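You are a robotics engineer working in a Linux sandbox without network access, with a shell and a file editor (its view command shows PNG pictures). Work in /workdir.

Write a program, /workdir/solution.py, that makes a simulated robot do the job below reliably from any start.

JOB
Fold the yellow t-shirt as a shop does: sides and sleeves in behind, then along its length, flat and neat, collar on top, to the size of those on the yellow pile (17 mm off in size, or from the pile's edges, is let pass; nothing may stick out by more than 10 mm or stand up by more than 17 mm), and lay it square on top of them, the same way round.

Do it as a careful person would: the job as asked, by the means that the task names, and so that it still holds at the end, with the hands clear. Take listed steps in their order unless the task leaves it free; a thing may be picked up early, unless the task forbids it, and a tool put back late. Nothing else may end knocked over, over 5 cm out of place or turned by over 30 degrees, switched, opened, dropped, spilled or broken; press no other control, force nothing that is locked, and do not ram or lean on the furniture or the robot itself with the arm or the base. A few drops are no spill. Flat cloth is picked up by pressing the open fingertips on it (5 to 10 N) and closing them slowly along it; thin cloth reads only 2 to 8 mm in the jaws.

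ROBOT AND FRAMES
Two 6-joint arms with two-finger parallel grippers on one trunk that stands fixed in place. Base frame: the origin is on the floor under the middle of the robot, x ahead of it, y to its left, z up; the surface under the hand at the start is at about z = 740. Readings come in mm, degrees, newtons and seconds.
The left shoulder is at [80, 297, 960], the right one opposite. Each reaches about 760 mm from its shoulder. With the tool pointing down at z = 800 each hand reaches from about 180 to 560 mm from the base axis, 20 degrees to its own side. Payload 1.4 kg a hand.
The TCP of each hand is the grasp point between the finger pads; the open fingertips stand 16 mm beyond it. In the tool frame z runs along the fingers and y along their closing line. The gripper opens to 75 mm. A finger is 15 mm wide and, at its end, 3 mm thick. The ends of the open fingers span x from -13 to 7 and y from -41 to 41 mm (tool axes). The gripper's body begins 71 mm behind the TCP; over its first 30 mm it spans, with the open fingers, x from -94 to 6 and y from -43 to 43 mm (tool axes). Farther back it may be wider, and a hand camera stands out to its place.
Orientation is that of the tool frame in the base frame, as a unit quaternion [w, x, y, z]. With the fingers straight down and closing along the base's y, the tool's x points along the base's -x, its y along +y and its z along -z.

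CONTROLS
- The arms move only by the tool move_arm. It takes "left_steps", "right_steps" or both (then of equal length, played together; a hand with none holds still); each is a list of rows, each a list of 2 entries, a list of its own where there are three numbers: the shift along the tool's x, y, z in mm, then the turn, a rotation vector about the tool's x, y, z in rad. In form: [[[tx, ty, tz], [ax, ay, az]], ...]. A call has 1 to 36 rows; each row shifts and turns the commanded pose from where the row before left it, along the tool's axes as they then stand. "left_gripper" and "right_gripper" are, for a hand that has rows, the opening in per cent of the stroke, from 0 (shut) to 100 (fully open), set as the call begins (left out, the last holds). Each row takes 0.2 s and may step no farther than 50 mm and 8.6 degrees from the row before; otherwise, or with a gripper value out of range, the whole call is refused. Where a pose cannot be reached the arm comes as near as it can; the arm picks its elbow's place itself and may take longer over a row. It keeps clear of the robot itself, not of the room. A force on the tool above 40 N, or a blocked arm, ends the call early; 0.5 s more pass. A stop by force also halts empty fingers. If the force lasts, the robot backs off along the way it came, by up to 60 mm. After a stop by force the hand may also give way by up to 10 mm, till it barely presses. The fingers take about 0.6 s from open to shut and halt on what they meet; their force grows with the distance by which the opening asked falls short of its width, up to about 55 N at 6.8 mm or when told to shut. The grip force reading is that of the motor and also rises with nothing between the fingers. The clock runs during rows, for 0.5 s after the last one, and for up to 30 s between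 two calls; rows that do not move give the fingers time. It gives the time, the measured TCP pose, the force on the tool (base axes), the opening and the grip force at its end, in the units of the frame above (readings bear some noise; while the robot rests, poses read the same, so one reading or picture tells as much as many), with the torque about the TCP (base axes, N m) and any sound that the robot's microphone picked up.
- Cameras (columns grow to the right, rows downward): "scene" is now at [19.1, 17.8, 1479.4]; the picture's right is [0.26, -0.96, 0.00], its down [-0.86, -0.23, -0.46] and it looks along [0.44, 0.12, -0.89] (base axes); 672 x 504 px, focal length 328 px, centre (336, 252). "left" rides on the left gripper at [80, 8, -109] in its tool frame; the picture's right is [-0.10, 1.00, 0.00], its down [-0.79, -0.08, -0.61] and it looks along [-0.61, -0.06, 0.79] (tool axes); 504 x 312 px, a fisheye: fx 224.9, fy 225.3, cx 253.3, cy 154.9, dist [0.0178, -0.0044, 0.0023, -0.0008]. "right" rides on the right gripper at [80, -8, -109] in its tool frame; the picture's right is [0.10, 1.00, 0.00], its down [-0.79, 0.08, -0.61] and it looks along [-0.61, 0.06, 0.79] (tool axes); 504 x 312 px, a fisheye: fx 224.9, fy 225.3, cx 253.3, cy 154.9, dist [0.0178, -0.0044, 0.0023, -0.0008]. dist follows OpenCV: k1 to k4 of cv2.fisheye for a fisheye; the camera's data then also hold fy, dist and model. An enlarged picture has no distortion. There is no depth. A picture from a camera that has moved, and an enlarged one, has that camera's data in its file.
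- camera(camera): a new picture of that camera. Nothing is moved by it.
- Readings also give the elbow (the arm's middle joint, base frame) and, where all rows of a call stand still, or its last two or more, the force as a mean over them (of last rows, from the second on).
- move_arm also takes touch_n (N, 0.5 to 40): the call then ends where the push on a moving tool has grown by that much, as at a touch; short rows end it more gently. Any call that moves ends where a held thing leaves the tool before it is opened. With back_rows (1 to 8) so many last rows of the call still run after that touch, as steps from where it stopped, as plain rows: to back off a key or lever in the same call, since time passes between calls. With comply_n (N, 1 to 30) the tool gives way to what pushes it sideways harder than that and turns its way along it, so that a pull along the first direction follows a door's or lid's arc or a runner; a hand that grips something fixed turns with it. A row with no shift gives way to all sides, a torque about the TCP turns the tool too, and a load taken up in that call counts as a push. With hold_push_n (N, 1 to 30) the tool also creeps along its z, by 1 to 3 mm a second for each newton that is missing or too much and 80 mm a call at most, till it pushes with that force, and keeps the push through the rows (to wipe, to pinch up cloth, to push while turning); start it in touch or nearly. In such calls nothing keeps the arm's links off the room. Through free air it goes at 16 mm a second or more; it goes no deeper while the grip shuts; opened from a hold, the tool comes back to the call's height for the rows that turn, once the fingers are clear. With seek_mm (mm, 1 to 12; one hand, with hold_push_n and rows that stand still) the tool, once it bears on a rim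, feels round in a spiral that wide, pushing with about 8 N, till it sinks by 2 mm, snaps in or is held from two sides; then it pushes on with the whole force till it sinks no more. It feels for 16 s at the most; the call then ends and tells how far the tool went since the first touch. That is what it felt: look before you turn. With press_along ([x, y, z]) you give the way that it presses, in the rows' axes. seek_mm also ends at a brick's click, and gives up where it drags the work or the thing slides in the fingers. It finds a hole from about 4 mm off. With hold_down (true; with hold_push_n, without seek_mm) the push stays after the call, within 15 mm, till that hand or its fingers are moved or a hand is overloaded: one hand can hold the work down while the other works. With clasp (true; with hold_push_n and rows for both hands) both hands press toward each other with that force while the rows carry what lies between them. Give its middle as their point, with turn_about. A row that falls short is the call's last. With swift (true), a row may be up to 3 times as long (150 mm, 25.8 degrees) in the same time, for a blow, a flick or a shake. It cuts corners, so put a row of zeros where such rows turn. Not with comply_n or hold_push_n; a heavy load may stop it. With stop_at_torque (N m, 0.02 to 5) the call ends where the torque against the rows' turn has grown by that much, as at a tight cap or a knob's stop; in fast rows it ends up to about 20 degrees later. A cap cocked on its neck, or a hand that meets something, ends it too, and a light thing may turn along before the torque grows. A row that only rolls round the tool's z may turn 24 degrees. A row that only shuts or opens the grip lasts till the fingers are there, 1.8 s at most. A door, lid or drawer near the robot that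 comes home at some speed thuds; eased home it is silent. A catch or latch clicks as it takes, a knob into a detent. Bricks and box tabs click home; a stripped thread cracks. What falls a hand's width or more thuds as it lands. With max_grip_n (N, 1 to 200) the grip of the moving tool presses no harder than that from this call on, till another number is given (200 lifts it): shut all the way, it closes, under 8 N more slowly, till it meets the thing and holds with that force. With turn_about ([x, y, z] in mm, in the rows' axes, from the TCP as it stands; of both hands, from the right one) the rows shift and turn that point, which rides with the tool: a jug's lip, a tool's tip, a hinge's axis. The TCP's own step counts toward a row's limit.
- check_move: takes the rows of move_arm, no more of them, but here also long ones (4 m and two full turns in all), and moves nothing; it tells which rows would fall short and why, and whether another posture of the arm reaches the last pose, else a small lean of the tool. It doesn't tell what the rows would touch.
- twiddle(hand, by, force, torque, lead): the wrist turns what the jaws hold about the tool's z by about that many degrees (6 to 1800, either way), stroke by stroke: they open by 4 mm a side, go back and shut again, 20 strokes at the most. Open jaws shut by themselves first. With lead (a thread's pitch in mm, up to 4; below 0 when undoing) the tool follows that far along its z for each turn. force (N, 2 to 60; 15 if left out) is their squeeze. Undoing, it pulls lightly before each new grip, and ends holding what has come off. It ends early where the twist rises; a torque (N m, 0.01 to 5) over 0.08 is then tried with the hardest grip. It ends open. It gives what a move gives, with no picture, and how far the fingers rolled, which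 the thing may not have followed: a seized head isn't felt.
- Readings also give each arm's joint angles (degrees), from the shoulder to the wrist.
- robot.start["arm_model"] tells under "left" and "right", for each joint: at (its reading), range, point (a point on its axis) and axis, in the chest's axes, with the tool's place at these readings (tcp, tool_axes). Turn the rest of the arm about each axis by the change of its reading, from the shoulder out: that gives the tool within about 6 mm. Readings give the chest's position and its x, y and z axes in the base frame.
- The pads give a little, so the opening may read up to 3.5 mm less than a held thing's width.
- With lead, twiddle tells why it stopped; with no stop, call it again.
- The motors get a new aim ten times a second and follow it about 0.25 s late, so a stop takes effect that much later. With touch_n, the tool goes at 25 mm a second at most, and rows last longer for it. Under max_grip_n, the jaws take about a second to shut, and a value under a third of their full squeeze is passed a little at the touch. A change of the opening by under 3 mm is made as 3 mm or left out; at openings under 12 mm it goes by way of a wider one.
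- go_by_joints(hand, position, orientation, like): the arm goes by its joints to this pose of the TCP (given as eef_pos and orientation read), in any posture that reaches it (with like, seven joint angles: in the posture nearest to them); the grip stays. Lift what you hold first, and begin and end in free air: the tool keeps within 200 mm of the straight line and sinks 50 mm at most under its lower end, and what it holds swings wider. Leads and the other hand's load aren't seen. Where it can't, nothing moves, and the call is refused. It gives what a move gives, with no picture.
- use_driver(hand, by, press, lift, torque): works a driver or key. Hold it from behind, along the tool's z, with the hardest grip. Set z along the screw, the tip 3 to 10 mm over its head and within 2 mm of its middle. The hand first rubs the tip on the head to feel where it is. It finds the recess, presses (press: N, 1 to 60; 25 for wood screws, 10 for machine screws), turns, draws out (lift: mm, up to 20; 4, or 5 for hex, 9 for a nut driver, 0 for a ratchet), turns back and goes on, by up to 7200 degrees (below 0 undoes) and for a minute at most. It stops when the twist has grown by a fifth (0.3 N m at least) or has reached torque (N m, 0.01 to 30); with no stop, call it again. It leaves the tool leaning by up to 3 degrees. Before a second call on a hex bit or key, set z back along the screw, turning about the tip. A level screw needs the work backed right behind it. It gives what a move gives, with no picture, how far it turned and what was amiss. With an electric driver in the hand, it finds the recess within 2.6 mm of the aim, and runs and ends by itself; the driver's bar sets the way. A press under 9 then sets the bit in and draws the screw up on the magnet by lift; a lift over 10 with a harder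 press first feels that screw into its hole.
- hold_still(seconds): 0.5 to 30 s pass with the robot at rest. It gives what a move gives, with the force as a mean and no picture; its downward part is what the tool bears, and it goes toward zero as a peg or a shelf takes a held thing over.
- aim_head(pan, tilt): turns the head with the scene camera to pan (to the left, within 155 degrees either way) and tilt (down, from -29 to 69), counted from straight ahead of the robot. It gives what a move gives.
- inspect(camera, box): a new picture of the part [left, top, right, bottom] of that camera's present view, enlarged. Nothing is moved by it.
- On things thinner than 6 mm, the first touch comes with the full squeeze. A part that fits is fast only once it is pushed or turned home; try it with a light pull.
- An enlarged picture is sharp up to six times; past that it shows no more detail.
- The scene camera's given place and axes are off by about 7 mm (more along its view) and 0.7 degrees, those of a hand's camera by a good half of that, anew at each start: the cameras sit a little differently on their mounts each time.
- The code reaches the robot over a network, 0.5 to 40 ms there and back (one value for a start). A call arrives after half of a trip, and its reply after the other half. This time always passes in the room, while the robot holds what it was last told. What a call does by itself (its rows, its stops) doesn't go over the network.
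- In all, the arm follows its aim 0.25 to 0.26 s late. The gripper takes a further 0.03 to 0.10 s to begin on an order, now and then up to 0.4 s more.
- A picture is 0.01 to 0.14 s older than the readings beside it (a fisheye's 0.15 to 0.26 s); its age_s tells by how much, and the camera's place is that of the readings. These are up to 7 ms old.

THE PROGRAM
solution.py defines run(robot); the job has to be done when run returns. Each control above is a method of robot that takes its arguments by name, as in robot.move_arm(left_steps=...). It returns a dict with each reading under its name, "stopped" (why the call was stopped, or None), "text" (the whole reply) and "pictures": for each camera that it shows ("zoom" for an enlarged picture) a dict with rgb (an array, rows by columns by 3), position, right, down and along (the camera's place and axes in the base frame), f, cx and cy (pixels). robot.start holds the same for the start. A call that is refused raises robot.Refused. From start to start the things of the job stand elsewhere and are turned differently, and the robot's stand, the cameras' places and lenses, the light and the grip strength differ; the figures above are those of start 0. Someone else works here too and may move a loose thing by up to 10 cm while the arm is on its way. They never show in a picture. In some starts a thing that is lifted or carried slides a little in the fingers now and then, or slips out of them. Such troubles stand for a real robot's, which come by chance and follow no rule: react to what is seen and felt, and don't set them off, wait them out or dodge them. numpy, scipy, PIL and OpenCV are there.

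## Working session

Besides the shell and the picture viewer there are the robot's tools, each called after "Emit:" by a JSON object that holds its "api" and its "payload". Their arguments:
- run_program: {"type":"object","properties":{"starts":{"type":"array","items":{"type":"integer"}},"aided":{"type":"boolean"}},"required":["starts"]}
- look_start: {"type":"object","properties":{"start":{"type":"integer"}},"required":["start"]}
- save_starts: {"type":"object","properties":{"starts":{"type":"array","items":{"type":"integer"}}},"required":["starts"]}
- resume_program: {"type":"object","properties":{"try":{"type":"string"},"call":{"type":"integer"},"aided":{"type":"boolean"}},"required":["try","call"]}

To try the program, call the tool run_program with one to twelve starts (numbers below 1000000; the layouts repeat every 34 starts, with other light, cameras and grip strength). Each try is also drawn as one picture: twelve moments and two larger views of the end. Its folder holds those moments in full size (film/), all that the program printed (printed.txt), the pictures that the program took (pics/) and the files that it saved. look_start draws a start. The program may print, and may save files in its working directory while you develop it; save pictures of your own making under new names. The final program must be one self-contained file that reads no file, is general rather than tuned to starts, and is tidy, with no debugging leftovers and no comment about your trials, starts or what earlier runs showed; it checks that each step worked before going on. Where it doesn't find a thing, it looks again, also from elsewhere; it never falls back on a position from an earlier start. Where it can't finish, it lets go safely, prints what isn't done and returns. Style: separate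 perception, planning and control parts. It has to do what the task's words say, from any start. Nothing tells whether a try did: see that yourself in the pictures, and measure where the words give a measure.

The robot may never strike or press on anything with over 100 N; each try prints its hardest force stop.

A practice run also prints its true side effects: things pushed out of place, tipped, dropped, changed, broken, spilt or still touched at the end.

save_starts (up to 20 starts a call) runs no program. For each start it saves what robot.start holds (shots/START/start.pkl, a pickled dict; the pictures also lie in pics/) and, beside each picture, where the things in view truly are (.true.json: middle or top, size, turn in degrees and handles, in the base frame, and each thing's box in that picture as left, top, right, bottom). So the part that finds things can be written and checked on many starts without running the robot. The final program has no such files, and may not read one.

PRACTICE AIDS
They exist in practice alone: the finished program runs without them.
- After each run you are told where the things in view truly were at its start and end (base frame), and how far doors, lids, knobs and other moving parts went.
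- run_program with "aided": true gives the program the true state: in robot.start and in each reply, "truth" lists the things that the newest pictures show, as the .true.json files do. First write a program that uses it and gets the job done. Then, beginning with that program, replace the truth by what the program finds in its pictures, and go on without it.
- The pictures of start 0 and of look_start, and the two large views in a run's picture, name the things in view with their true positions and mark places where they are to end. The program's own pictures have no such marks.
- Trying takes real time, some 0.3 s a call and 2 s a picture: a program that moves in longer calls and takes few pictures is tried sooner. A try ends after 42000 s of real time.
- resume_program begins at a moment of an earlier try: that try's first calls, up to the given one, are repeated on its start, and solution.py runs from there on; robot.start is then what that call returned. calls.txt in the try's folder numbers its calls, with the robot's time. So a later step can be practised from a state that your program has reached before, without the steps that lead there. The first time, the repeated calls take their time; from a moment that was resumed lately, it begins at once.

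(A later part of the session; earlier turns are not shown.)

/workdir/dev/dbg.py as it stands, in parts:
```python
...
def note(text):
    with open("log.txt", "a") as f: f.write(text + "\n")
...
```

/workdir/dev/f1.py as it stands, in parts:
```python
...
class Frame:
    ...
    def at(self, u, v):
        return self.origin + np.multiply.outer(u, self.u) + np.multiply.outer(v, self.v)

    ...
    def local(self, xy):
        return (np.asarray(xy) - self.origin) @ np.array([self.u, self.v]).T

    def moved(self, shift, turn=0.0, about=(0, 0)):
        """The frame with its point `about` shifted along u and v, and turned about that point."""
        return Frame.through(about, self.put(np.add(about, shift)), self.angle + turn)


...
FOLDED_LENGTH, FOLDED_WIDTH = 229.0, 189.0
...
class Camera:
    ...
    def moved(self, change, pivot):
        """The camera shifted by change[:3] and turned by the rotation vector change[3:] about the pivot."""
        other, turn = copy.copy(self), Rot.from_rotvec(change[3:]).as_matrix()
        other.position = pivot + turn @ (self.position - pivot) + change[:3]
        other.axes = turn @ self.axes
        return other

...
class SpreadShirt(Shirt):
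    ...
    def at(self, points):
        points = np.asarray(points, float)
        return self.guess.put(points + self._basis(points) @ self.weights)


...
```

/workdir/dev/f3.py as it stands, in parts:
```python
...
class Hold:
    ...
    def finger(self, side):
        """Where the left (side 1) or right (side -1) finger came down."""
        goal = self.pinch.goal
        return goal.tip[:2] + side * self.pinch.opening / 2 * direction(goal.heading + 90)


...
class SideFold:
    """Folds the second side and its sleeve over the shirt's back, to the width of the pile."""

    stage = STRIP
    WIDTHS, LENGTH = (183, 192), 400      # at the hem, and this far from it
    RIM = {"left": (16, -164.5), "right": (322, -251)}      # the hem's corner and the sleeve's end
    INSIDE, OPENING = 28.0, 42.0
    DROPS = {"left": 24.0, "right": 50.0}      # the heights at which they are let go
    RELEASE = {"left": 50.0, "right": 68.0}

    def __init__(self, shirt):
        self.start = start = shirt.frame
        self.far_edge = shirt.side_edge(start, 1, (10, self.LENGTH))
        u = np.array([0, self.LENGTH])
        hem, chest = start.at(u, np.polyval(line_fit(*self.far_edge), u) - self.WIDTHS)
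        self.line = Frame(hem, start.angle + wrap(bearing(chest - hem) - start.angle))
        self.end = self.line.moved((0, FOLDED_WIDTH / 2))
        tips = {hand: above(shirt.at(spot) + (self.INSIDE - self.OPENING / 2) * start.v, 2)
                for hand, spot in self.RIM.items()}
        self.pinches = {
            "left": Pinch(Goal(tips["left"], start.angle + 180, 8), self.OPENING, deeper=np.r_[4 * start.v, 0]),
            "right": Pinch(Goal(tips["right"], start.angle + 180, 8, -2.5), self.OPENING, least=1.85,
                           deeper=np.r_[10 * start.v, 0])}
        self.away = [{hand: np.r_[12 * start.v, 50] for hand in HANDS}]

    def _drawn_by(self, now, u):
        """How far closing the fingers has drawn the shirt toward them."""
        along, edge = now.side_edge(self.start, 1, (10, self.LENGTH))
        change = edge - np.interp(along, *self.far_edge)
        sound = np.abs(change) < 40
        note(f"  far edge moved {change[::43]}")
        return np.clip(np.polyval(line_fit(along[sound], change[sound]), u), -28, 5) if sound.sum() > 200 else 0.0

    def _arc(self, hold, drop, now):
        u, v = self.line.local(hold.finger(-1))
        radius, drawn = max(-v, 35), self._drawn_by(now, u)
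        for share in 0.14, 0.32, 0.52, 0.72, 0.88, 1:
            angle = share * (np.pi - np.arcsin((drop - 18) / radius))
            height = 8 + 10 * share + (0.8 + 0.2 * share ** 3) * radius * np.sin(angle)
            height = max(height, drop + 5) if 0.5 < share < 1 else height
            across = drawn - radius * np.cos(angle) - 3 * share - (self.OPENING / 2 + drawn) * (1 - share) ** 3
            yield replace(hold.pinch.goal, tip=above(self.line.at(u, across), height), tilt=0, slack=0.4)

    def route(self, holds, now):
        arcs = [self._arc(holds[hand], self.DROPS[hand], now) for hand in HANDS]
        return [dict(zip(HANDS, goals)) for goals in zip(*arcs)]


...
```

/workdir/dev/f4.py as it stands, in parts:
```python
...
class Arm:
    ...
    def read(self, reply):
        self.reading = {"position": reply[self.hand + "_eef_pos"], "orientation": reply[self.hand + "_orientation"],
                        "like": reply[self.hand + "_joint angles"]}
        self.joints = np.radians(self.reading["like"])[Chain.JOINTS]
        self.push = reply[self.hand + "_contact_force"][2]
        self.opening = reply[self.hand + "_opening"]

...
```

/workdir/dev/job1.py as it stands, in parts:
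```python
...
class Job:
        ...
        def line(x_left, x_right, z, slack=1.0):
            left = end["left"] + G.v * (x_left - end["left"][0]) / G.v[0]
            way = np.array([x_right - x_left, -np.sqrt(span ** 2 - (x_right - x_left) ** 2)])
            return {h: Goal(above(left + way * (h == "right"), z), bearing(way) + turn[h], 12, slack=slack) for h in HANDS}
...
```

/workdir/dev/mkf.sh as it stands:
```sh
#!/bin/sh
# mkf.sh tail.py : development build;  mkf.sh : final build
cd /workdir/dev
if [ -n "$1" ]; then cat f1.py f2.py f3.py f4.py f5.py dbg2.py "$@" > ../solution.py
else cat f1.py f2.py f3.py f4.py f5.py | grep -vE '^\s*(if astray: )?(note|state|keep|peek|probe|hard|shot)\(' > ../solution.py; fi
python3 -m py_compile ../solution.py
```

```bash
cd /workdir/dev; cat f4.py
```

```text
# ---------------------------------------------------------------- control

FRICTION = np.radians([0.33, 1.0, 1.15, 1.85, 1.2, 1.5])     # how far each joint trails its command
STIFFNESS = np.array([80, 80, 80, 10, 10, 10.0])              # N m for each radian that a joint is held back
FINGER_POINT = np.array([5.5, 2.5, 16.0])                     # a shut finger's point as the hand's camera sees it
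ROW_MM, ROW_RAD, CALL_ROWS, STROKE = 48.0, np.radians(8.3), 13, 75.0


class Arm:
    """One arm: what it was told, what it reads, and what pictures and touches say about its true place."""

    def __init__(self, start, hand):
        self.hand, self.chain = hand, Chain(start, hand)
        # The errors of the joints (6), of the base's place (2), and of the camera's place (3) and turn (3).
        self.errors, self.seen_at = np.zeros(14), None
        self.doubt = np.diag(np.r_[np.radians([0.9, 1.5, 1.5, 2.2, 1.6, 2.3]), 6, 6, 4, 4, 5, [0.006] * 3] ** 2)
        self.read(start)
        self.goal = Goal(np.zeros(3), 0.0)
        self.halted()

    def read(self, reply):
        self.reading = {"position": reply[self.hand + "_eef_pos"], "orientation": reply[self.hand + "_orientation"],
                        "like": reply[self.hand + "_joint angles"]}
        self.joints = np.radians(self.reading["like"])[Chain.JOINTS]
        self.push = reply[self.hand + "_contact_force"][2]
        self.opening = reply[self.hand + "_opening"]

    def halted(self):
        """The measured pose has become the commanded one."""
        self.command = np.array(self.reading["position"]), quaternion_matrix(self.reading["orientation"])
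        self.lead, self.goal = np.zeros(6), self.stance

    @property
    def q(self):
        """The joints as they truly stand."""
        return self.joints + self.errors[:6]

    @property
    def tip(self):
        return self.chain.tip(self.q)

    @property
    def stance(self):
        return self.chain.goal(self.q, self.goal)

    def is_near(self, q):
        turn = Rot.from_matrix(self.chain.forward(q)[1].T @ self.chain.forward(self.q)[1]).magnitude()
        return np.linalg.norm(self.chain.tip(q) - self.tip) < 18 and turn < np.radians(8)

    def friction(self, q):
        """The friction grows at shoulder and elbow with the reach."""
        beyond = max(np.linalg.norm(self.chain.tip(q)[:2] - self.chain.base) - 200, 0)
        return FRICTION * (1 + beyond * np.array([0, 0.0027, 0.0004, 0, 0, 0]))

    def bend(self, q, load):
        """How far the command must lie beyond this posture for the fingertips to press down with the load."""
        tcp, tool, points, axes = self.chain.forward(q)
        return cross(axes, tcp + tool @ TIP - points) @ UP * -load / 1000 / STIFFNESS

    def commands(self, postures, load):
        """The joint angles to command so that the joints, for all their friction, pass through these postures."""
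        now, lead, commands = self.q, self.lead, []
        for q in postures:
            way, band = q - now, self.friction(q)
            moves = np.abs(way) > np.radians(0.13)
            keeps = (lead * way > 0) & (np.abs(np.abs(lead) / band - 1.1) < 0.5) & (len(postures) <= 4)
            lead = np.where(moves & ~keeps, np.sign(way) * band, lead)
            now = np.where(moves, q, now)
            commands.append(now - self.errors[:6] + lead + self.bend(now, load))
        return commands

    def arrived(self, command, joints, load):
        """A call has ended with this commanded pose, made from these joint angles."""
        band = 1.6 * self.friction(self.q)
        self.command, self.lead = command, np.clip(joints - self.joints - self.bend(self.q, load), -band, band)

    def _true_pose(self, errors):
        return self.chain.forward(self.joints + errors[:6], np.r_[errors[6:8], 0])[:2]

    def true_camera(self, camera, errors=None):
        """The hand's camera where it truly is, if the arm has these errors."""
        errors = self.errors if errors is None else errors
        (read_tcp, read_tool), (tcp, tool) = self.chain.forward(self.joints)[:2], self._true_pose(errors)
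        true = copy.copy(camera)
        true.position = tcp + tool @ (read_tool.T @ (camera.position - read_tcp) + errors[8:11])
        true.axes = tool @ Rot.from_rotvec(errors[11:]).as_matrix() @ read_tool.T @ camera.axes
        return true

    def believe(self, errors, doubt):
        self.errors, self.doubt = errors, (doubt + doubt.T) / 2
        self.chain.shift, self.chain.offsets = np.r_[errors[6:8], 0], errors[:6]

    def _slopes(self, measure):
        steps = np.diag(np.sqrt(np.diag(self.doubt)) * 0.01)
        return np.array([(measure(self.errors + step) - measure(self.errors)) / step.sum() for step in steps]).T

    def _learn(self, measure, seen, noise):
        """A Kalman step, unless what was seen is past belief."""
        slopes, news = self._slopes(measure), seen - measure(self.errors)
        spread = slopes @ self.doubt @ slopes.T + noise ** 2 * np.eye(len(news))
        if news @ np.linalg.solve(spread, news) < 25:
            gain = self.doubt @ slopes.T @ np.linalg.inv(spread)
            self.believe(self.errors + gain @ news, self.doubt - gain @ slopes @ self.doubt)

    def learn_touch(self, z):
        """The fingertips rest on something at height z."""
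        note(f"  {self.hand} touch: off {self.tip[2] - z:.1f}")
        self._learn(lambda errors: self.chain.tip(self.joints + errors[:6])[2:], z, 2.5)

    def learn_fingers(self, camera):
        """How the camera sits on its mount, from where it sees the points of the empty fingers."""
        for side in -1, 1:
            def pixel(errors):
                tcp, tool = self._true_pose(errors)
                point = (FINGER_POINT + (0, self.opening / 2, 0)) * (1, side, 1)
                return self.true_camera(camera, errors).project(tcp + tool @ point)

            seen = fingertip_pixel(camera, pixel(self.errors))
            if seen is not None:
                self._learn(pixel, seen, 1.5)

    def learn_place(self, camera, field, z):
        """Where the arm truly is, from cloth edges that the scene camera has mapped. False if they don't match."""
        if self.seen_at is not None:
            moved = min(np.abs(self.joints - self.seen_at).max() / 0.4, 1.0)
            self.doubt = self.doubt + np.diag([np.radians(0.08 + 0.25 * moved) ** 2] * 6 + [0] * 8)
        pivot, true = self.tip, self.true_camera(camera)

        def move(errors):
            other = self.true_camera(camera, errors)
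            turn = other.axes @ true.axes.T
            return np.r_[other.position - pivot - turn @ (true.position - pivot), Rot.from_matrix(turn).as_rotvec()]

        slopes = self._slopes(move)
        prior = slopes @ self.doubt @ slopes.T
        change, posterior, agree = register(true, field, z, prior, pivot)
        note(f"  {self.hand} sees: change {change[:3]} {np.degrees(change[3:])} share {agree.mean():.2f} n {agree.sum()} surprise {change @ np.linalg.solve(prior, change):.0f}")
        if agree.mean() < 0.15 or agree.sum() < 80 or change @ np.linalg.solve(prior, change) > 70:
            return False
        gain = self.doubt @ slopes.T @ np.linalg.inv(prior)
        self.believe(self.errors + gain @ change, self.doubt - gain @ (prior - posterior) @ gain.T)
        self.seen_at = self.joints
        return True


class Motion:
    """Moves both arms together. Openings (mm) and loads (N) are given as {hand: value}."""

    def __init__(self, robot):
        self.robot = robot
        self.arms = {hand: Arm(robot.start, hand) for hand in HANDS}
        self.chains = {hand: arm.chain for hand, arm in self.arms.items()}

    def _read(self, reply):
        for arm in self.arms.values():
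            arm.read(reply)
        probe(self, t=reply["t"])

    def settle(self, hands):
        """Command the measured pose, so that it is known again what the arms are told."""
        for hand in hands:
            reading = {name: [float(x) for x in value] for name, value in self.arms[hand].reading.items()}
            try:
                self._read(self.robot.go_by_joints(hand=hand, **reading))
            except self.robot.Refused as refusal:
                note(f"  settle refused {refusal}")
                self._read(self.robot.hold_still(seconds=0.5))
            self.arms[hand].halted()

    def _call(self, rows, openings=None, **options):
        """One call with these rows for each hand. False if it was stopped or fell short."""
        options.update({hand + "_steps": steps for hand, steps in rows.items()})
        options.update({hand + "_gripper": 100 * openings[hand] / STROKE for hand in rows if openings})
        try:
            reply = self.robot.move_arm(**options)
        except self.robot.Refused as refusal:
            self._read(self.robot.hold_still(seconds=0.5))
            self.settle(rows)
            raise Setback(f"a move was refused ({refusal})") from refusal
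        self._read(reply)
        if reply["stopped"]:
            note(f"  STOP {reply['stopped']}")
            for arm in self.arms.values():
                arm.halted()
        elif any("hand out of reach" in name for name in reply):
            note(f"  SHORT {[(k[:5], v) for k, v in reply.items() if 'out of reach' in k]}")
            self.settle(rows)
        else:
            return True
        return False

    def _rows(self, commands):
        """Rows of {hand: (step, pose after it, joint angles aimed at)} that pass through the commands."""
        rows, last = [], {hand: self.arms[hand].command for hand in commands}
        for aims in zip(*commands.values()):
            steps = {}
            for hand, joints in zip(commands, aims):
                (place, tool), (tcp, axes) = last[hand], self.chains[hand].forward(joints)[:2]
                steps[hand] = tcp - place, Rot.from_matrix(tool.T @ axes).as_rotvec(), joints
            parts = 1 + int(max(max(np.linalg.norm(shift) / ROW_MM, np.linalg.norm(turn) / ROW_RAD)
                                for shift, turn, _ in steps.values()))
            for _ in range(parts):
                rows.append({})
                for hand, (shift, turn, joints) in steps.items():
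                    place, tool = last[hand]
                    last[hand] = place + shift / parts, tool @ Rot.from_rotvec(turn / parts).as_matrix()
                    rows[-1][hand] = [(tool.T @ shift / parts).tolist(), (turn / parts).tolist()], last[hand], joints
        return rows

    def follow(self, postures, openings=None, rest=0, loads=None):
        """Play lists of true postures, and then rest for so many rows. False if that ended early."""
        loads = loads or dict.fromkeys(postures, 0.0)
        rows = self._rows({hand: self.arms[hand].commands(way + way[-1:] * rest, loads[hand])
                           for hand, way in postures.items()})
        calls = -(-len(rows) // CALL_ROWS)
        for i in range(calls):
            part = rows[i * len(rows) // calls:(i + 1) * len(rows) // calls]
            if not self._call({hand: [row[hand][0] for row in part] for hand in postures}, openings):
                return False
            for hand in postures:
                self.arms[hand].arrived(*part[-1][hand][1:], loads[hand])
        return True

    def _arrive(self, postures, openings, rest):
        """Follow the postures through free air. False if the arms haven't come to the last ones."""
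        if not self.follow(postures, openings, rest):
            return False
        astray = [hand for hand, way in postures.items() if not self.arms[hand].is_near(way[-1])]
        if astray: note(f"  ASTRAY {[(h, self.arms[h].tip - self.chains[h].tip(postures[h][-1])) for h in astray]}")
        self.settle(astray)
        return not astray

    def _goal_rows(self, route, step):
        rows, starts = [], {hand: self.arms[hand].goal for hand in route[0]}
        for ends in route:
            count = max(starts[hand].rows_to(ends[hand], step) for hand in ends)
            rows += [{hand: starts[hand].toward(ends[hand], i / count) for hand in ends} for i in range(1, count + 1)]
            starts = ends
        return rows

    def _postures(self, rows, caution=0):
        postures, now = {hand: [] for hand in rows[0]}, {hand: arm.q for hand, arm in self.arms.items()}
        for row in rows:
            now = solve_both(self.chains, row, now, True, caution)
            for hand in row:
                postures[hand].append(now[hand])
        return postures

    def _aim_at(self, goals):
        for hand, goal in goals.items():
            self.arms[hand].goal = goal

    def nearest(self, rows):
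        """Which of the {hand: goal} the fingertips are nearest to."""
        return np.argmin([sum(np.linalg.norm(goal.tip - self.arms[hand].tip) for hand, goal in row.items()) for row in rows])

    def glide(self, route, step, openings=None, check=lambda: None):
        """Move the fingertips through a list of {hand: goal} in straight lines, at `step` mm a row."""
        rows = self._goal_rows(route, step)
        for caution in range(3):
            arrived = self._arrive(self._postures(rows, caution), openings, 0)
            check()
            if arrived:
                break
            rows = rows[self.nearest(rows):]
        if max(np.linalg.norm(goal.tip - self.arms[hand].tip) for hand, goal in route[-1].items()) > 35:
            raise Setback("an arm didn't get where it should")
        self._aim_at(route[-1])

    def feel(self, goals, step, **options):
        """A straight move that is meant to end in touch, and so may end early."""
        self.follow(self._postures(self._goal_rows([goals], step)), **options)
        self._aim_at(goals)

    def _swing(self, ends, clear=850.0):
        """Postures that lead by the joints to these, with the fingertips kept high on the way."""
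        count, postures = 2, {}
        for hand, end in ends.items():
            poses = [self.chains[hand].forward(q)[:2] for q in np.linspace(self.arms[hand].q, end, 9)]
            for (a, a_axes), (b, b_axes) in zip(poses, poses[1:]):
                rows = max(np.linalg.norm(b - a) / 40, Rot.from_matrix(a_axes.T @ b_axes).magnitude() / 0.125)
                count = max(count, int(np.ceil(8 * rows)))
        for hand, end in ends.items():
            arm, chain, postures[hand] = self.arms[hand], self.chains[hand], []
            for i, q in enumerate(np.linspace(arm.q, end, count + 1)[1:-1], 1):
                goal = chain.goal(q, Goal(arm.tip, 0.0, slack=0.3))
                height = min(clear, arm.tip[2] + 25 * i, chain.tip(end)[2] + 25 * (count - i))
                postures[hand].append(chain.solve(goal.but(UP * max(height - goal.tip[2], 0)), q)[0])
            postures[hand].append(end)
        return postures

    def gap(self, postures):
        return ball_gaps(*(arm.chain.balls(postures.get(hand, arm.q)) for hand, arm in self.arms.items())).min()

    def _safest_order(self, ends):
        """Both arms together, or one after the other where that keeps them farther apart."""
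        def merit(order):
            postures, least = {}, 40.0
            for hands in order:
                for share in np.linspace(0.1, 1, 10):
                    postures.update({hand: (1 - share) * self.arms[hand].q + share * ends[hand] for hand in hands})
                    least = min(least, self.gap(postures))
            return least - 5 * len(order)

        in_turn = [[(hand,), (OTHER[hand],)] for hand in ends if OTHER[hand] in ends]
        return max([[tuple(ends)]] + in_turn, key=merit)

    def travel(self, goals, openings=None, rest=0):
        """Take the empty hands to the goals."""
        for caution in range(3):
            ends = solve_both(self.chains, goals, {hand: arm.q for hand, arm in self.arms.items() if hand not in goals},
                              caution=caution)
            order = self._safest_order({hand: ends[hand] for hand in goals})
            if all(self._arrive(self._swing({hand: ends[hand] for hand in hands}), openings, rest * (hands is order[-1]))
                   for hands in order):
                return self._aim_at(goals)
        raise Setback("an arm didn't get where it should")

    def bear(self, loads):
        """Press straight down, from where the fingertips rest."""
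        for hand, load in loads.items():
            arm = self.arms[hand]
            arm.lead = np.clip(arm.bend(arm.q, load), -arm.friction(arm.q) / 2, arm.friction(arm.q) / 2)
        self.follow({hand: [self.arms[hand].q] for hand in loads}, loads=loads)

    def grip(self, openings, **options):
        """Set the jaws and leave the arms as they are."""
        self._call({hand: [[[0, 0, 0], [0, 0, 0]]] for hand in openings}, openings, **options)


class Hands:
    """Takes cloth up, carries it and lets go of it."""

    LOAD, SQUEEZE = 7.0, 40.0

    def __init__(self, robot):
        self.robot, self.motion = robot, Motion(robot)
        self.arms, self.chains = self.motion.arms, self.motion.chains
        self.way = []      # the goals passed since the cloth was taken up

    def park(self):
        self.motion.travel(PARK)
        self.motion.settle(HANDS)

    def picture(self, hand):
        return Camera(self.robot.camera(camera=hand)["pictures"][hand])

    def hover(self, pinches):
        self.motion.travel({hand: pinch.goal.but(UP * (70 + 10 * pinch.thick)) for hand, pinch in pinches.items()},
                           {hand: pinch.opening for hand, pinch in pinches.items()}, rest=2)

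    def find_bearings(self, hand, field, z):
        """Match what the hand sees with the distance field of the cloth's edge; if need be from higher up.

        Gives the last picture. An arm that finds no match goes by what it has seen elsewhere.
        """
        arm = self.arms[hand]
        for attempt in range(3):
            if attempt:
                self.motion.travel({hand: arm.goal.but(UP * 45, slack=0.5)}, rest=2)
            camera = self.picture(hand)
            arm.learn_fingers(camera)
            if arm.learn_place(camera, field, z):
                break
        if arm.seen_at is None:
            raise Setback("a hand doesn't see the cloth where it should be")
        return arm.true_camera(camera)

    def _press(self, pinches, load):
        """Lower the open fingertips till they touch, and press."""
        goals = {hand: pinch.goal for hand, pinch in pinches.items()}
        for depth in 2, 7, 12, 17:
            self.motion.feel({hand: goal.but(-UP * depth) for hand, goal in goals.items()}, 9.5)
            goals = {hand: goal for hand, goal in goals.items()
                     if self.arms[hand].push < 5 and self.arms[hand].tip[2] < goal.tip[2] - depth + 5}
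            if not goals:
                break
        self.motion.bear(dict.fromkeys(pinches, load))
        weak = [hand for hand in pinches if self.arms[hand].push < 0.8 * self.LOAD]
        if weak:
            self.motion.bear(dict.fromkeys(weak, load))
        state(self.motion, f"press {depth} {weak}", pinches)
        for hand, pinch in pinches.items():
            arm, goal = self.arms[hand], pinch.goal
            if not pinch.thick and abs(arm.tip[2] - goal.tip[2]) < 14:
                arm.learn_touch(max(goal.tip[2] + 1, TABLE_Z + (arm.opening / 2 + 3) * abs(direction(goal.tilt)[1])))
            arm.goal = replace(goal, tip=arm.tip) if pinch.scoop is None else arm.stance

    def _close(self, pinches):
        shut, scoops = dict.fromkeys(pinches, 0.0), [np.linalg.norm(0 if p.scoop is None else p.scoop) for p in pinches.values()]
        if not any(scoops):
            return self.motion.grip(shut, max_grip_n=self.SQUEEZE)
        rows = 3 + any(pinch.thick for pinch in pinches.values())
        self.motion.feel({hand: self.arms[hand].goal.but(pinch.scoop) for hand, pinch in pinches.items()}, max(scoops) / rows,
                         openings=shut, rest=7 - rows, loads=dict.fromkeys(pinches, self.LOAD))

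    def pinch(self, pinches):
        """Take the cloth up from over the goals, trying again where a hand misses it. Gives {hand: hold}."""
        holds = {}
        for attempt in range(2 if any(pinch.thick for pinch in pinches.values()) else 4):
            self.motion.glide([{hand: pinch.goal.but(UP * (26 + 10 * pinch.thick)) for hand, pinch in pinches.items()}], 15,
                              {hand: pinch.opening for hand, pinch in pinches.items()})
            self._press(pinches, self.LOAD + attempt)
            peek(self, pinches)
            self._close(pinches)
            peek(self, pinches)
            note("  landed " + str({h: ((self.arms[h].tip - p.goal.tip).round(1), self.arms[h].opening, self.arms[h].push) for h, p in pinches.items()}))
            holds.update({hand: Hold(pinch, self.arms[hand].stance) for hand, pinch in pinches.items()
                          if pinch.least < self.arms[hand].opening < THICKEST})
            pinches = {hand: pinch.again() for hand, pinch in pinches.items() if hand not in holds}
            if not pinches:
                self.way = [{hand: self.arms[hand].goal for hand in holds}]
                return holds
            note("  MISSED " + str(list(pinches)))
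            self.motion.grip(dict.fromkeys(pinches, 26.0))
            self.motion.glide([{hand: pinch.goal.but(UP * 48 + pinch.clear) for hand, pinch in pinches.items()}], 20)
        raise Setback("the cloth can't be taken up")

    def _check_hold(self):
        if any(self.arms[hand].opening < THINNEST for hand in self.way[0]):
            raise Setback("the cloth has slipped out of the fingers")

    def carry(self, route, step):
        self.way += route
        self.motion.glide(route, step, check=self._check_hold)

    def release(self, away, openings=None):
        """Open the jaws, and leave by a list of {hand: shift from here}."""
        state(self.motion, "laid", away[0])
        self.way = []
        self.motion.grip(openings or dict.fromkeys(away[0], 40.0))
        self.motion.glide([{hand: self.arms[hand].goal.but(shift, slack=0.5) for hand, shift in row.items()} for row in away], 19)

    def put_back(self):
        """Let go of whatever is held: what hangs from two hands is first taken back the way it came."""
        way, self.way = self.way, []
        held = [hand for hand, arm in self.arms.items() if arm.opening < THICKEST]
        if way and len(way[0]) > 1 and max(arm.tip[2] for arm in self.arms.values()) > TABLE_Z + 70:
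            back = way[self.motion.nearest(way)::-1]
            self.motion.glide(back[:-1] + [{hand: goal.but(UP * 15) for hand, goal in way[0].items()}], 25)
        if held:
            self.release([dict.fromkeys(held, UP * 70)])


class Overlook:
    """Looks down on the pile with the right hand's camera, always from one place, so that its errors cancel."""

    def __init__(self, hands, mapped, packet):
        """`mapped` is the pile's frame as the scene camera has it."""
        self.hands, self.arm, self.mapped = hands, hands.arms["right"], mapped
        self.goal = plan_overlook(mapped, self.arm.chain)
        self._go()
        self.camera = hands.find_bearings("right", GRID.distance(GRID.fill(mapped.put(PILE_OUTLINE))), PILE_RIM_Z)
        self.goal, self.bearings = self.arm.goal, (self.arm.errors, self.arm.doubt)
        view = View(self.camera, PILE_RIM_Z)
        self.bare = GRID.distance(view.cloth & GRID.fill(mapped.put(rectangle(-25, 255, 120))))
        self.pile = find_pile(view, packet.frame.put(PACKET.outline)) or mapped
        shot("bare", self.camera, mapped=mapped, pile=self.pile, packet=packet)

    def _go(self):
        self.hands.motion.travel({"right": self.goal}, {"right": STROKE}, rest=2)

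    def recall(self):
        """Go by the errors that the arm has over the pile."""
        self.arm.believe(*self.bearings)

    def find(self, packet, guess):
        """The frame of the folded shirt on the pile, or None."""
        self.recall()
        self._go()
        camera = steadied(self.arm.true_camera(self.hands.picture("right")), self.camera, self.pile)
        found = packet.find_on_pile(camera, self.bare, guess)
        shot("survey", camera, guess=guess, found=found, pile=self.pile, packet=packet)
        return found
```

```bash
cd /workdir/dev; cat f5.py; cat dbg2.py; cat d4.py
```

```text
# ---------------------------------------------------------------- the job

class Job:
    """Does one step after the other, and looks after each what has become of the shirt."""

    SQUARE, PASSABLE, SIZE_SLACK = 13.5, 17.0, 17.0      # how far off is left alone, let pass, and allowed in size

    def __init__(self, robot):
        self.eyes, self.hands = Eyes(robot), Hands(robot)
        self.right = self.hands.arms["right"]
        self.undone = "the shirt isn't folded"

    def do(self):
        self.hands.park()
        packet = self.fold(self.eyes.search([(OPEN, range(-180, 180, 4))]))
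        if max(abs(packet.length - FOLDED_LENGTH), abs(packet.width - FOLDED_WIDTH)) > self.SIZE_SLACK:
            print(f"The folded shirt measures {packet.length:.0f} by {packet.width:.0f} mm, which isn't the pile's size.")
        self.undone = "the shirt is folded, but isn't on the pile"
        on_pile = self.bring_to_pile(packet)
        self.undone = "the shirt is folded and on the pile, but not square on it"
        self.square_up(*on_pile)
        self.hands.park()

    def recover(self, setback):
        print(f"Looking again: {setback}.")
        self.hands.put_back()
        self.hands.park()

    def attempt(self, shirt, plan, step):
        """Take the shirt up and do the step. Gives the shirt as it is seen afterwards."""
        places = [(plan.stage, plan.end), (shirt.stage, shirt.frame)]
        try:
            step(shirt, plan, self.take(shirt, plan))
            self.hands.park()
            places[0] = plan.stage, plan.end
        except Setback as setback:
            self.recover(setback)
            places.reverse()
        return self.eyes.find(places)

    def take(self, shirt, plan):
        self.hands.hover(plan.pinches)
        self.eyes.check_unmoved(shirt.view)
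        for hand in plan.pinches:
            self.hands.find_bearings(hand, shirt.field, shirt.stage.z)
        return self.hands.pinch(plan.pinches)

    def fold(self, shirt):
        for _ in range(9):
            if shirt.stage is STRIP:
                shirt = self.attempt(shirt, LengthFold(shirt), self.fold_length)
            elif shirt.stage is FLAPPED:
                shirt = self.attempt(shirt, SideFold(shirt), self.fold_side)
            elif Turn.is_needed(shirt):
                shirt = self.attempt(shirt, Turn(shirt, self.eyes.pile, self.hands.chains), self.turn)
            else:
                shirt = self.attempt(shirt, Flip(shirt), self.flip)
            if shirt.stage is PACKET:
                return shirt
        raise Setback(f"it is still {shirt.stage.name} after several tries")

    def turn(self, _, plan, holds):
        self.hands.carry(plan.route(holds), 25)
        self.hands.release(plan.away)

    def flip(self, _, plan, holds):
        self.hands.carry(plan.rise(holds), 35)
        self.hands.carry(plan.descent(holds), 25)
        self.hands.release(plan.away)

    def fold_side(self, shirt, plan, holds):
        self.hands.carry(plan.route(holds, self.eyes.glimpse(shirt.stage, shirt.frame)), 22)
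        self.hands.release(plan.away, plan.RELEASE)

    def fold_length(self, strip, plan, holds):
        route, hem = plan.draw(holds)
        self.hands.carry(route, 22)
        hem = self.eyes.follow(strip, lambda u, v: u < 105, hem, 45, 21) or hem
        self.hands.carry(plan.lay(hem), 22)
        self.hands.release(plan.away, dict.fromkeys(HANDS, plan.RELEASE))

    def slide(self, _, plan, holds):
        self.hands.carry(plan.route(holds["right"]), 30)
        self.hands.release(plan.away, {"right": plan.RELEASE})

    def tow(self, packet, plan, holds):
        route, legs = plan.begin(holds["right"])
        self.hands.carry(route, 25)
        shirt = plan.start
        for until in legs:
            route, shirt = plan.leg(self.right.tip[:2], shirt, until)
            self.hands.carry(route, 30)
            state(self.hands.motion, f"left {until}", ["right"])
            if until in plan.LOOKS:
                shirt = self.eyes.follow(packet, plan.near_tail, shirt, 30, 14) or shirt
        printed = self.look_for_print(packet, plan.end, 45)
        self.hands.carry(plan.finish(self.right.tip[:2], printed), 10)
        self.hands.release(plan.away, {"right": plan.RELEASE})

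    def look_for_print(self, packet, guess, reach):
        around = guess.put(rectangle(-30 - reach, 255 + reach, 155 + reach))
        return packet.find_print(self.eyes.close_up(around, PILE_TOP_Z + PRINT_HEIGHT), guess, reach)

    def bring_to_pile(self, packet):
        """Gives the folded shirt as it was last measured, the overlook, and about where the shirt now lies."""
        overlook = None
        for attempt in range(8):
            if not self.eyes.measure_pile(packet):
                continue
            if overlook is None or misfit(*offset(self.eyes.pile, overlook.mapped)).max() > 14:
                overlook = Overlook(self.hands, self.eyes.pile, packet)
            plan = plan_approach(packet, place_on(overlook.mapped, packet), self.right.chain.base, 2.5 + 4 * attempt)
            note(f"PLAN {type(plan).__name__} {getattr(plan, 'probe', '')} to {plan.end.put(FOLDED_MIDDLE)} {plan.end.angle:.0f}")
            if isinstance(plan, Slide):
                packet = self.attempt(packet, plan, self.slide)
                continue
            try:
                self.eyes.check_unmoved(self.eyes.pile_view)
                holds = self.take(packet, plan)
                overlook.recall()
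                self.tow(packet, plan, holds)
                return packet, overlook, plan.end
            except Setback as setback:
                lying = plan.lying(self.right.tip[:2]) if plan.hold else packet.frame
                self.recover(setback)
            if gap_between(lying, overlook.mapped) < -25:
                return packet, overlook, lying
            packet = self.eyes.find([(PACKET, lying)])
        raise Setback("it can't be brought there")

    def locate(self, packet, overlook, guess):
        """The frame of the shirt on the pile: from the overlook, or else with the scene camera's help."""
        found = overlook.find(packet, guess)
        if found is None:
            self.hands.park()
            printed = self.look_for_print(packet, guess, 100)
            found = printed and (overlook.find(packet, printed) or printed)
        if found is None:
            raise Setback("it can't be made out there")
        note(f"SURVEY {offset(found, place_on(overlook.pile, packet))} misfit {misfit(*offset(found, place_on(overlook.pile, packet)))}")
        return found

    def nudge(self, packet, start, place):
        """Pull the shirt on the pile toward its place. Gives the frame in which it is then expected."""
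        plan = plan_nudge(packet, start, place, self.right.chain.base)
        step = self.slide if isinstance(plan, Slide) else self.tow
        note(f"NUDGE side {plan.side} at {start.local(plan.pinches['right'].goal.tip[:2])} by {offset(plan.end, start)}")
        try:
            self.hands.hover(plan.pinches)
            step(packet, plan, self.hands.pinch(plan.pinches))
        except Setback as setback:
            self.recover(setback)
            return start
        return plan.end

    def square_up(self, packet, overlook, guess):
        place = place_on(overlook.pile, packet)
        found = self.locate(packet, overlook, guess)
        for _ in range(4):
            if misfit(*offset(found, place)).max() > self.SQUARE:
                found = self.locate(packet, overlook, self.nudge(packet, found, place))
        off = misfit(*offset(found, place)).max()
        if off > self.PASSABLE:
            raise Setback(f"an edge lies {off:.0f} mm off")


def run(robot):
    job = Job(robot)
    try:
        job.do()
    except (Setback, robot.Refused) as setback:
        print(f"Not done: {job.undone} ({setback}).")
        for step in job.hands.put_back, job.hands.put_back, job.hands.park:
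            with contextlib.suppress(Setback, robot.Refused):
                step()


import os, time, pickle, json
_T0 = time.time()
START = int(os.getcwd().split("start")[-1].split("_")[0]) if "start" in os.path.basename(os.getcwd()) else 0
VAR = START // 34
np.set_printoptions(precision=1, suppress=True, linewidth=170, legacy="1.25")
_count, _hard, _truth = {}, {}, {}
def _next(name):
    _count[name] = _count.get(name, 0) + 1
    return _count[name]
def note(text):
    with open("log.txt", "a") as f:
        if _hard: f.write("  hard " + " ".join(f"{h} {v[0]:.0f} at {v[1]} q {v[2]}" for h, v in _hard.items()) + "\n"); _hard.clear()
        f.write(text + "\n")
def hard(cost, hand, goal, q):
    if cost > max(15, _hard.get(hand, (0,))[0]): _hard[hand] = cost, goal.tip.round(), np.degrees(q).round()
def probe(thing, **values): thing.probe = {k: np.round(v, 1) for k, v in values.items()}
def state(m, tag, hands=("left", "right")):
    s = f"[{tag}] t={m.probe['t']:.1f} real={time.time()-_T0:.0f} gap={m.gap({}):.0f}"
    for h in hands:
        a = m.arms[h]; g = a.stance
        s += f"\n    {h[0]} tip={a.tip.round(1)} e={(a.tip-a.goal.tip).round(1)} h/l/t={g.heading:.0f}/{g.lean:.0f}/{g.tilt:.0f} F={a.push} o={a.opening}"
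    note(s)
def peek(hands, pinches):
    for h, p in pinches.items():
        if p.thick and not os.environ.get("FAKE"): hands.robot.inspect(camera=h, box=[132, 80, 372, 260])
def _top(camera, frame, polys, z, u, v):
    U, V = np.meshgrid(np.arange(u[1], u[0], -1.0), np.arange(v[1], v[0], -1.0), indexing="ij")
    im = cv2.remap(camera.rgb, camera.pixels(frame.at(U, V), z), None, cv2.INTER_LINEAR)
    for k, poly in enumerate(polys):
        l = frame.local(poly)
        for a, b in zip(l, np.roll(l, -1, 0)):
            for p in np.linspace(a, b, max(2, int(np.linalg.norm(a - b) / 6))): cv2.circle(im, (int(round(v[1] - p[1])), int(round(u[1] - p[0]))), 1, (255, 0, 0) if k == 1 and len(polys) == 2 else (0, 0, 255), -1)
    return im
def keep(name, view, frame, polys=(), z=745, u=(-60, 500), v=(-280, 280)):
    name = {"folded on one side": "flap", "folded on both sides": "strip", "folded": "packet"}.get(name, name)
    cv2.imwrite(f"top_{name}{_next(name)}.png", _top(view.camera, frame, polys, z, u, v)[..., ::-1])
def shot(name, camera, **things):
    name += str(_next(name)); pile, packet = things["pile"], things["packet"]
    data = {k: v and (v.origin, v.angle) for k, v in things.items() if k != "packet"}
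    data.update(camera=dict(camera.__dict__), truth=dict(_truth), packet=dict(camera=dict(packet.view.camera.__dict__), mask=np.packbits(packet.mask), frame=(packet.frame.origin, packet.frame.angle)))
    pickle.dump(data, open(name + ".pkl", "wb"))
    polys = [pile.put(PILE_OUTLINE)] + ([things["found"].put(packet.rim[::4, :2])] if things.get("found") else [])
    cv2.imwrite(f"top_{name}.png", _top(camera, pile, polys, PILE_RIM_Z if "bare" in name else PILE_TOP_Z + 12, (-60, 280), (-150, 150))[..., ::-1])
class Spy:
    def __init__(self, robot): self._robot, self.start, self.Refused = robot, robot.start, robot.Refused
    def __getattr__(self, name):
        call = getattr(self._robot, name)
        if name not in ("inspect", "camera"): return call
        def spied(**k):
            r = call(**k)
            for t in r.get("truth", []):
                if "own_corners" in t:
                    if t != _truth.get("shirt") and (k["camera"] == "scene" or name == "camera"): note(f"  TRUTH top {t['top_z']} centre {t['centre']} corners {t['corners']} neck {t.get('neck')} own {t['own_corners']}".replace(".0", ""))
                    _truth["shirt"] = t
                elif "folded" in t["name"]:
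                    key = "top" if t["centre"][2] > 762 else "bottom"; now = (t["centre"], t["yaw"] + 90, t["tilt"])
                    if now != _truth.get(key): note(f"  SLAB {key} {now}".replace(".0", ""))
                    _truth[key] = now
            return r
        return spied

_square_up = Job.square_up
def square_up(self, packet, overlook, guess):
    try:
        _square_up(self, packet, overlook, guess)
    finally:
        self.hands.park()
        place = place_on(overlook.pile, packet)
        keep("end", View(self.eyes.close_up(place.put(rectangle(-60, 290, 170)), 800), 800), place, [], z=800, u=(-60, 290), v=(-160, 160))
Job.square_up = square_up
_run = run
def run(robot):
    _run(Spy(robot))
```

```bash
cd /workdir/dev; python3 - <<'E'
s=open('f3.py').read()
s=s.replace("""    INSIDE, OPENING = 28.0, 42.0
    DROPS =""","""    SLEEVE = 141.0                                          # from the fold to the sleeve's end, if it lies smooth
    INSIDE, OPENING = 28.0, 42.0
    DROPS =""")
s=s.replace("""        self.end = self.line.moved((0, FOLDED_WIDTH / 2))
        tips =""","""        self.end = self.line.moved((0, FOLDED_WIDTH / 2))
        in_ridges = np.clip(self.SLEEVE + self.line.local(shirt.at(self.RIM["right"]))[1], 0, 25)
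        self.slack = {"left": 0.0, "right": 0.8 * in_ridges}
        note(f"  ridges {in_ridges:.0f} R {-self.line.local(shirt.at(self.RIM['right']))[1]:.0f}")
        tips =""")
s=s.replace("""deeper=np.r_[10 * start.v, 0])}""","""deeper=np.r_[6 * start.u + 4 * start.v, 0])}""")
s=s.replace("""    def _arc(self, hold, drop, now):
        u, v = self.line.local(hold.finger(-1))
        radius, drawn = max(-v, 35), self._drawn_by(now, u)
        for share in 0.14, 0.32, 0.52, 0.72, 0.88, 1:
""","""    def _arc(self, hand, hold, now):
        u, v = self.line.local(hold.finger(-1))
        drop, drawn = self.DROPS[hand], self._drawn_by(now, u)
        for share in 0.14, 0.32, 0.52, 0.72, 0.88, 1:
            radius = max(-v, 35) + self.slack[hand] * min(2 * share, 1)
""")
s=s.replace("""self._arc(holds[hand], self.DROPS[hand], now)""","""self._arc(hand, holds[hand], now)""")
open('f3.py','w').write(s)
E
sed -n '/^class SideFold/,/^class LengthFold/p' f3.py; sh mkf.sh d4.py; cat fake2.py | head -40; (time python3 fake2.py 20) 2>&1 | tail -20
```

```text
class SideFold:
    """Folds the second side and its sleeve over the shirt's back, to the width of the pile."""

    stage = STRIP
    WIDTHS, LENGTH = (183, 192), 400      # at the hem, and this far from it
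    RIM = {"left": (16, -164.5), "right": (322, -251)}      # the hem's corner and the sleeve's end
    SLEEVE = 141.0                                          # from the fold to the sleeve's end, if it lies smooth
    INSIDE, OPENING = 28.0, 42.0
    DROPS = {"left": 24.0, "right": 50.0}      # the heights at which they are let go
    RELEASE = {"left": 50.0, "right": 68.0}

    def __init__(self, shirt):
        self.start = start = shirt.frame
        self.far_edge = shirt.side_edge(start, 1, (10, self.LENGTH))
        u = np.array([0, self.LENGTH])
        hem, chest = start.at(u, np.polyval(line_fit(*self.far_edge), u) - self.WIDTHS)
        self.line = Frame(hem, start.angle + wrap(bearing(chest - hem) - start.angle))
        self.end = self.line.moved((0, FOLDED_WIDTH / 2))
        in_ridges = np.clip(self.SLEEVE + self.line.local(shirt.at(self.RIM["right"]))[1], 0, 25)
        self.slack = {"left": 0.0, "right": 0.8 * in_ridges}
        note(f"  ridges {in_ridges:.0f} R {-self.line.local(shirt.at(self.RIM['right']))[1]:.0f}")
        tips = {hand: above(shirt.at(spot) + (self.INSIDE - self.OPENING / 2) * start.v, 2)
                for hand, spot in self.RIM.items()}
        self.pinches = {
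            "left": Pinch(Goal(tips["left"], start.angle + 180, 8), self.OPENING, deeper=np.r_[4 * start.v, 0]),
            "right": Pinch(Goal(tips["right"], start.angle + 180, 8, -2.5), self.OPENING, least=1.85,
                           deeper=np.r_[6 * start.u + 4 * start.v, 0])}
        self.away = [{hand: np.r_[12 * start.v, 50] for hand in HANDS}]

    def _drawn_by(self, now, u):
        """How far closing the fingers has drawn the shirt toward them."""
        along, edge = now.side_edge(self.start, 1, (10, self.LENGTH))
        change = edge - np.interp(along, *self.far_edge)
        sound = np.abs(change) < 40
        note(f"  far edge moved {change[::43]}")
        return np.clip(np.polyval(line_fit(along[sound], change[sound]), u), -28, 5) if sound.sum() > 200 else 0.0

    def _arc(self, hand, hold, now):
        u, v = self.line.local(hold.finger(-1))
        drop, drawn = self.DROPS[hand], self._drawn_by(now, u)
        for share in 0.14, 0.32, 0.52, 0.72, 0.88, 1:
            radius = max(-v, 35) + self.slack[hand] * min(2 * share, 1)
            angle = share * (np.pi - np.arcsin((drop - 18) / radius))
            height = 8 + 10 * share + (0.8 + 0.2 * share ** 3) * radius * np.sin(angle)
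            height = max(height, drop + 5) if 0.5 < share < 1 else height
            across = drawn - radius * np.cos(angle) - 3 * share - (self.OPENING / 2 + drawn) * (1 - share) ** 3
            yield replace(hold.pinch.goal, tip=above(self.line.at(u, across), height), tilt=0, slack=0.4)

    def route(self, holds, now):
        arcs = [self._arc(hand, holds[hand], now) for hand in HANDS]
        return [dict(zip(HANDS, goals)) for goals in zip(*arcs)]


class LengthFold:
"""dry run: perfect arms, drawn pictures, cloth that does what the plan expects"""
import sys,os,pickle,json,numpy as np
os.environ["FAKE"]="1"
os.makedirs('/tmp/fake_start'+sys.argv[1],exist_ok=True); os.chdir('/tmp/fake_start'+sys.argv[1]); open('log.txt','w')
exec(compile(open('/workdir/solution.py').read(),'/workdir/solution.py','exec'))
sys.path.insert(0,'/workdir/dev')
from viz import load
s=int(sys.argv[1])%34
T=json.load(open(f'/workdir/shots/{s}/pics/000_scene.true.json'))['things']
P={11:(409,-442,-17),24:(532,-420,-20)}.get(s)
if P is None:
    t=max([x for x in T if 'folded' in x['name']],key=lambda x:x['centre'][2]); P=(*t['centre'][:2],t['yaw']+90)
class W:
    pile=Frame.through((114.5,0),np.array(P[:2]),P[2])
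    c=np.array(T[0]['own_corners'])[:,:2]; hem=(c[0]+c[1])/2
    frame=Frame(hem,bearing(np.array(T[0]['neck'][:2])-hem)); stage=OPEN; up=False
_al=np.r_[direction(-10)*np.cos(np.radians(60)),-np.sin(np.radians(60))]; _ri=np.r_[direction(-100),0]
HEAD=dict(rgb=np.zeros((504,672,3),np.uint8),position=np.array([22.,5,1480]),right=_ri,down=np.cross(_al,_ri),along=_al,f=328.,cx=336.,cy=252.)
def draw(p):
    c=Camera(p); h,w=p['rgb'].shape[:2]; px=np.stack(np.meshgrid(np.arange(w),np.arange(h)),-1).reshape(-1,2); rays=c.local_rays(px)
    im=np.full((h*w,3),(150,140,130),np.uint8); Y=(225,190,50)
    def put(poly,z,col):
        m=cv2.GaussianBlur(GRID.fill(poly).astype(np.float32),(0,0),1); im[GRID.sample(m,c.hit(rays,z))>.5]=col
    for z in (745,758,768): put(W.pile.put(PILE_OUTLINE),z,Y)
    z=W.stage.z+(42 if W.up else 0); put(W.frame.put(W.stage.outline),z,Y)
    if W.stage is PACKET:
        for a in ((40,60,40),(80,90,30),(110,140,15)): put(W.frame.put(rectangle(*a)),z+8,(120,130,60))
    return dict(p,rgb=im.reshape(h,w,3))
class R:
    class Refused(Exception): pass
    def __init__(self):
        self.start=pickle.load(open(f'/workdir/shots/{s}/start.pkl','rb')); self.r=dict(self.start); self.r['stopped']=None; self.r.pop('truth',None); self.n=0
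        self.C={h:Chain(self.start,h) for h in HANDS}; self.q={h:self.C[h].zero.copy() for h in HANDS}; self.cmd={h:(self.C[h].tcp,self.C[h].tool) for h in HANDS}
    def aim_head(self,**k): return self.r
    def hold_still(self,**k): return self.r
    def go_by_joints(self,hand,position,orientation,like): json.dumps([position,orientation,like]); self.cmd[hand]=self.C[hand].forward(self.q[hand])[:2]; return self.r
    def camera(self,camera):
        if camera=='scene': return dict(self.r,pictures={'scene':draw(HEAD)})
        p=dict(self.start['pictures'][camera]); c=self.C[camera]; a,A=c.forward(self.q[camera])[:2]; M=A@c.tool.T
        p['position']=a+M@(np.array(p['position'])-c.tcp)
/workdir/solution.py:1466: RuntimeWarning: invalid value encountered in divide
  keeps = (lead * way > 0) & (np.abs(np.abs(lead) / band - 1.1) < 0.5) & (len(postures) <= 4)
start 20 t 201.6 calls 114 cpu 39

real	0m30.629s
user	0m39.034s
sys	0m0.747s
```

```bash
cd /workdir/dev; grep -E "PLAN|NUDGE|SURVEY|ridges|hard" /tmp/fake_start20/log.txt | cut -c1-200; for s in 24 30 32; do (python3 fake2.py $s 2>&1 | tail -2; grep -E "PLAN|NUDGE|SURVEY|ridges" /tmp/fake_start$s/log.txt | cut -c1-200); done
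```

```text
  ridges 0 R 159
PLAN Slide {'skew': 35, 'at': 160.0, 'cost': 11.8, 'miss': 1.0, 'slip': array([ 31.8,  20.6,   8.4,  -4.2, -16.8, -27.3]), 'bows': array([-40.2, -53.7]), 'over': 0.0} to [589.5 -96.3] 19
  hard right 18 at [ 656. -144.  755.] q [11. 77. 32. 41. 73. -5.]
  hard right 27 at [ 672. -189.  835.] q [ 6. 68. 32. 46. 73. -9.]
PLAN Tow {'skew': 35, 'cost': 3.0} to [ 517.4 -277.4] 19
SURVEY (array([-28.1,  49.5]), 28.908605758059338) misfit [56.7 84.2]
NUDGE side -1 at [170.  -79.1] by (array([ -4.1, -62.9]), -24.991789002246577)
SURVEY (array([ 14.4, -12.5]), 3.648773178448664) misfit [18.  16.9]
NUDGE side 1 at [50.  79.1] by (array([-14. ,  19.5]), -2.343296573003613)
SURVEY (array([18.1, -5. ]), -0.5325771792210219) misfit [18.6  5.6]
NUDGE side 1 at [50.  79.1] by (array([-15.1,  14.6]), 0.0)
SURVEY (array([10.4,  8.1]), -2.086286531470762) misfit [12.5 10.6]
  keeps = (lead * way > 0) & (np.abs(np.abs(lead) / band - 1.1) < 0.5) & (len(postures) <= 4)
start 24 t 203.3 calls 115 cpu 36
  ridges 0 R 158
PLAN Slide {'skew': 35, 'at': 140.5, 'cost': 8.9, 'miss': 0.4, 'slip': array([ 27.5,  17.3,   7.9,  -0.1,  -6.9, -12.3]), 'bows': array([-26.8, -26.8]), 'over': 0.0} to [ 620.4 -176.6] 10
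PLAN Tow {'skew': 35, 'cost': 1.9} to [ 527.6 -347.8] 15
SURVEY (array([-27. ,  48.9]), 29.94246153486631) misfit [56.7 84.8]
NUDGE side -1 at [170.  -78.1] by (array([ -3.5, -60.9]), -24.130003174582896)
SURVEY (array([ 12.3, -12.8]), 6.877371866176958) misfit [19.1 21. ]
NUDGE side 1 at [50.  78.1] by (array([-6.2, 23.2]), -6.790919995956301)
SURVEY (array([13.6, 13. ]), -0.3868824630797292) misfit [14.  13.5]
NUDGE side -1 at [ 50.  -79.1] by (array([-17.2, -16.7]), 0.0)
SURVEY (array([ -3.8, -10.5]), -0.9182837677549287) misfit [ 4.7 11.6]
  keeps = (lead * way > 0) & (np.abs(np.abs(lead) / band - 1.1) < 0.5) & (len(postures) <= 4)
start 30 t 180.8 calls 98 cpu 31
  ridges 0 R 160
PLAN Slide {'skew': 35, 'at': 160.0, 'cost': 9.2, 'miss': 0.4, 'slip': array([-0.1, -3. , -5.8, -7.6, -8.5, -8.7]), 'bows': array([-13.7,  -9.2]), 'over': 0.0} to [ 584.  -100.2] 20
PLAN Tow {'skew': 35, 'cost': 1.5} to [ 480.7 -273.2] 15
SURVEY (array([-26.1,  67. ]), 39.60814623775963) misfit [ 65.3 114.5]
NUDGE side -1 at [170.  -79.1] by (array([-24.7, -72.9]), -37.38549613228619)
SURVEY (array([ 3.4, -4.6]), 1.6868388763684266) misfit [5.1 6.6]
Not done: the shirt is folded and on the pile, but not square on it (an edge lies 29 mm off).
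start 32 t 214.5 calls 125 cpu 32
  ridges 0 R 159
PLAN Slide {'skew': 27, 'at': 157.9, 'cost': 7.2, 'miss': 0.7, 'slip': array([  9. ,  -3.8, -15.4, -23. , -25.8, -24.8]), 'bows': array([-58.8, -29.4]), 'over': 0.0} to [541.3 -51. ] 35
PLAN Tow {'skew': 27, 'cost': 0.5} to [ 443.2 -253.5] 15
SURVEY (array([-15.4,  31.8]), 31.92966435407868) misfit [47.  70.1]
NUDGE side -1 at [170.  -78.1] by (array([ -7. , -41.4]), -19.21199106798042)
SURVEY (array([ 6.2, -6.3]), 11.288432839162908) misfit [17.3 19.8]
NUDGE side 1 at [50.  78.1] by (array([ 1., 17.]), -6.660634368395819)
SURVEY (array([9.8, 8.1]), 5.563309283163136) misfit [15.3 14.8]
NUDGE side -1 at [ 50.  -79.1] by (array([-11.5, -11.1]), 0.0)
SURVEY (array([13. , -2.1]), 4.586461012531288) misfit [17.5  7.6]
NUDGE side 1 at [50.  78.1] by (array([-4.8, 16.3]), -4.289002102709247)
SURVEY (array([26.7, 15.8]), 1.9811338167210977) misfit [28.7 18.2]
```

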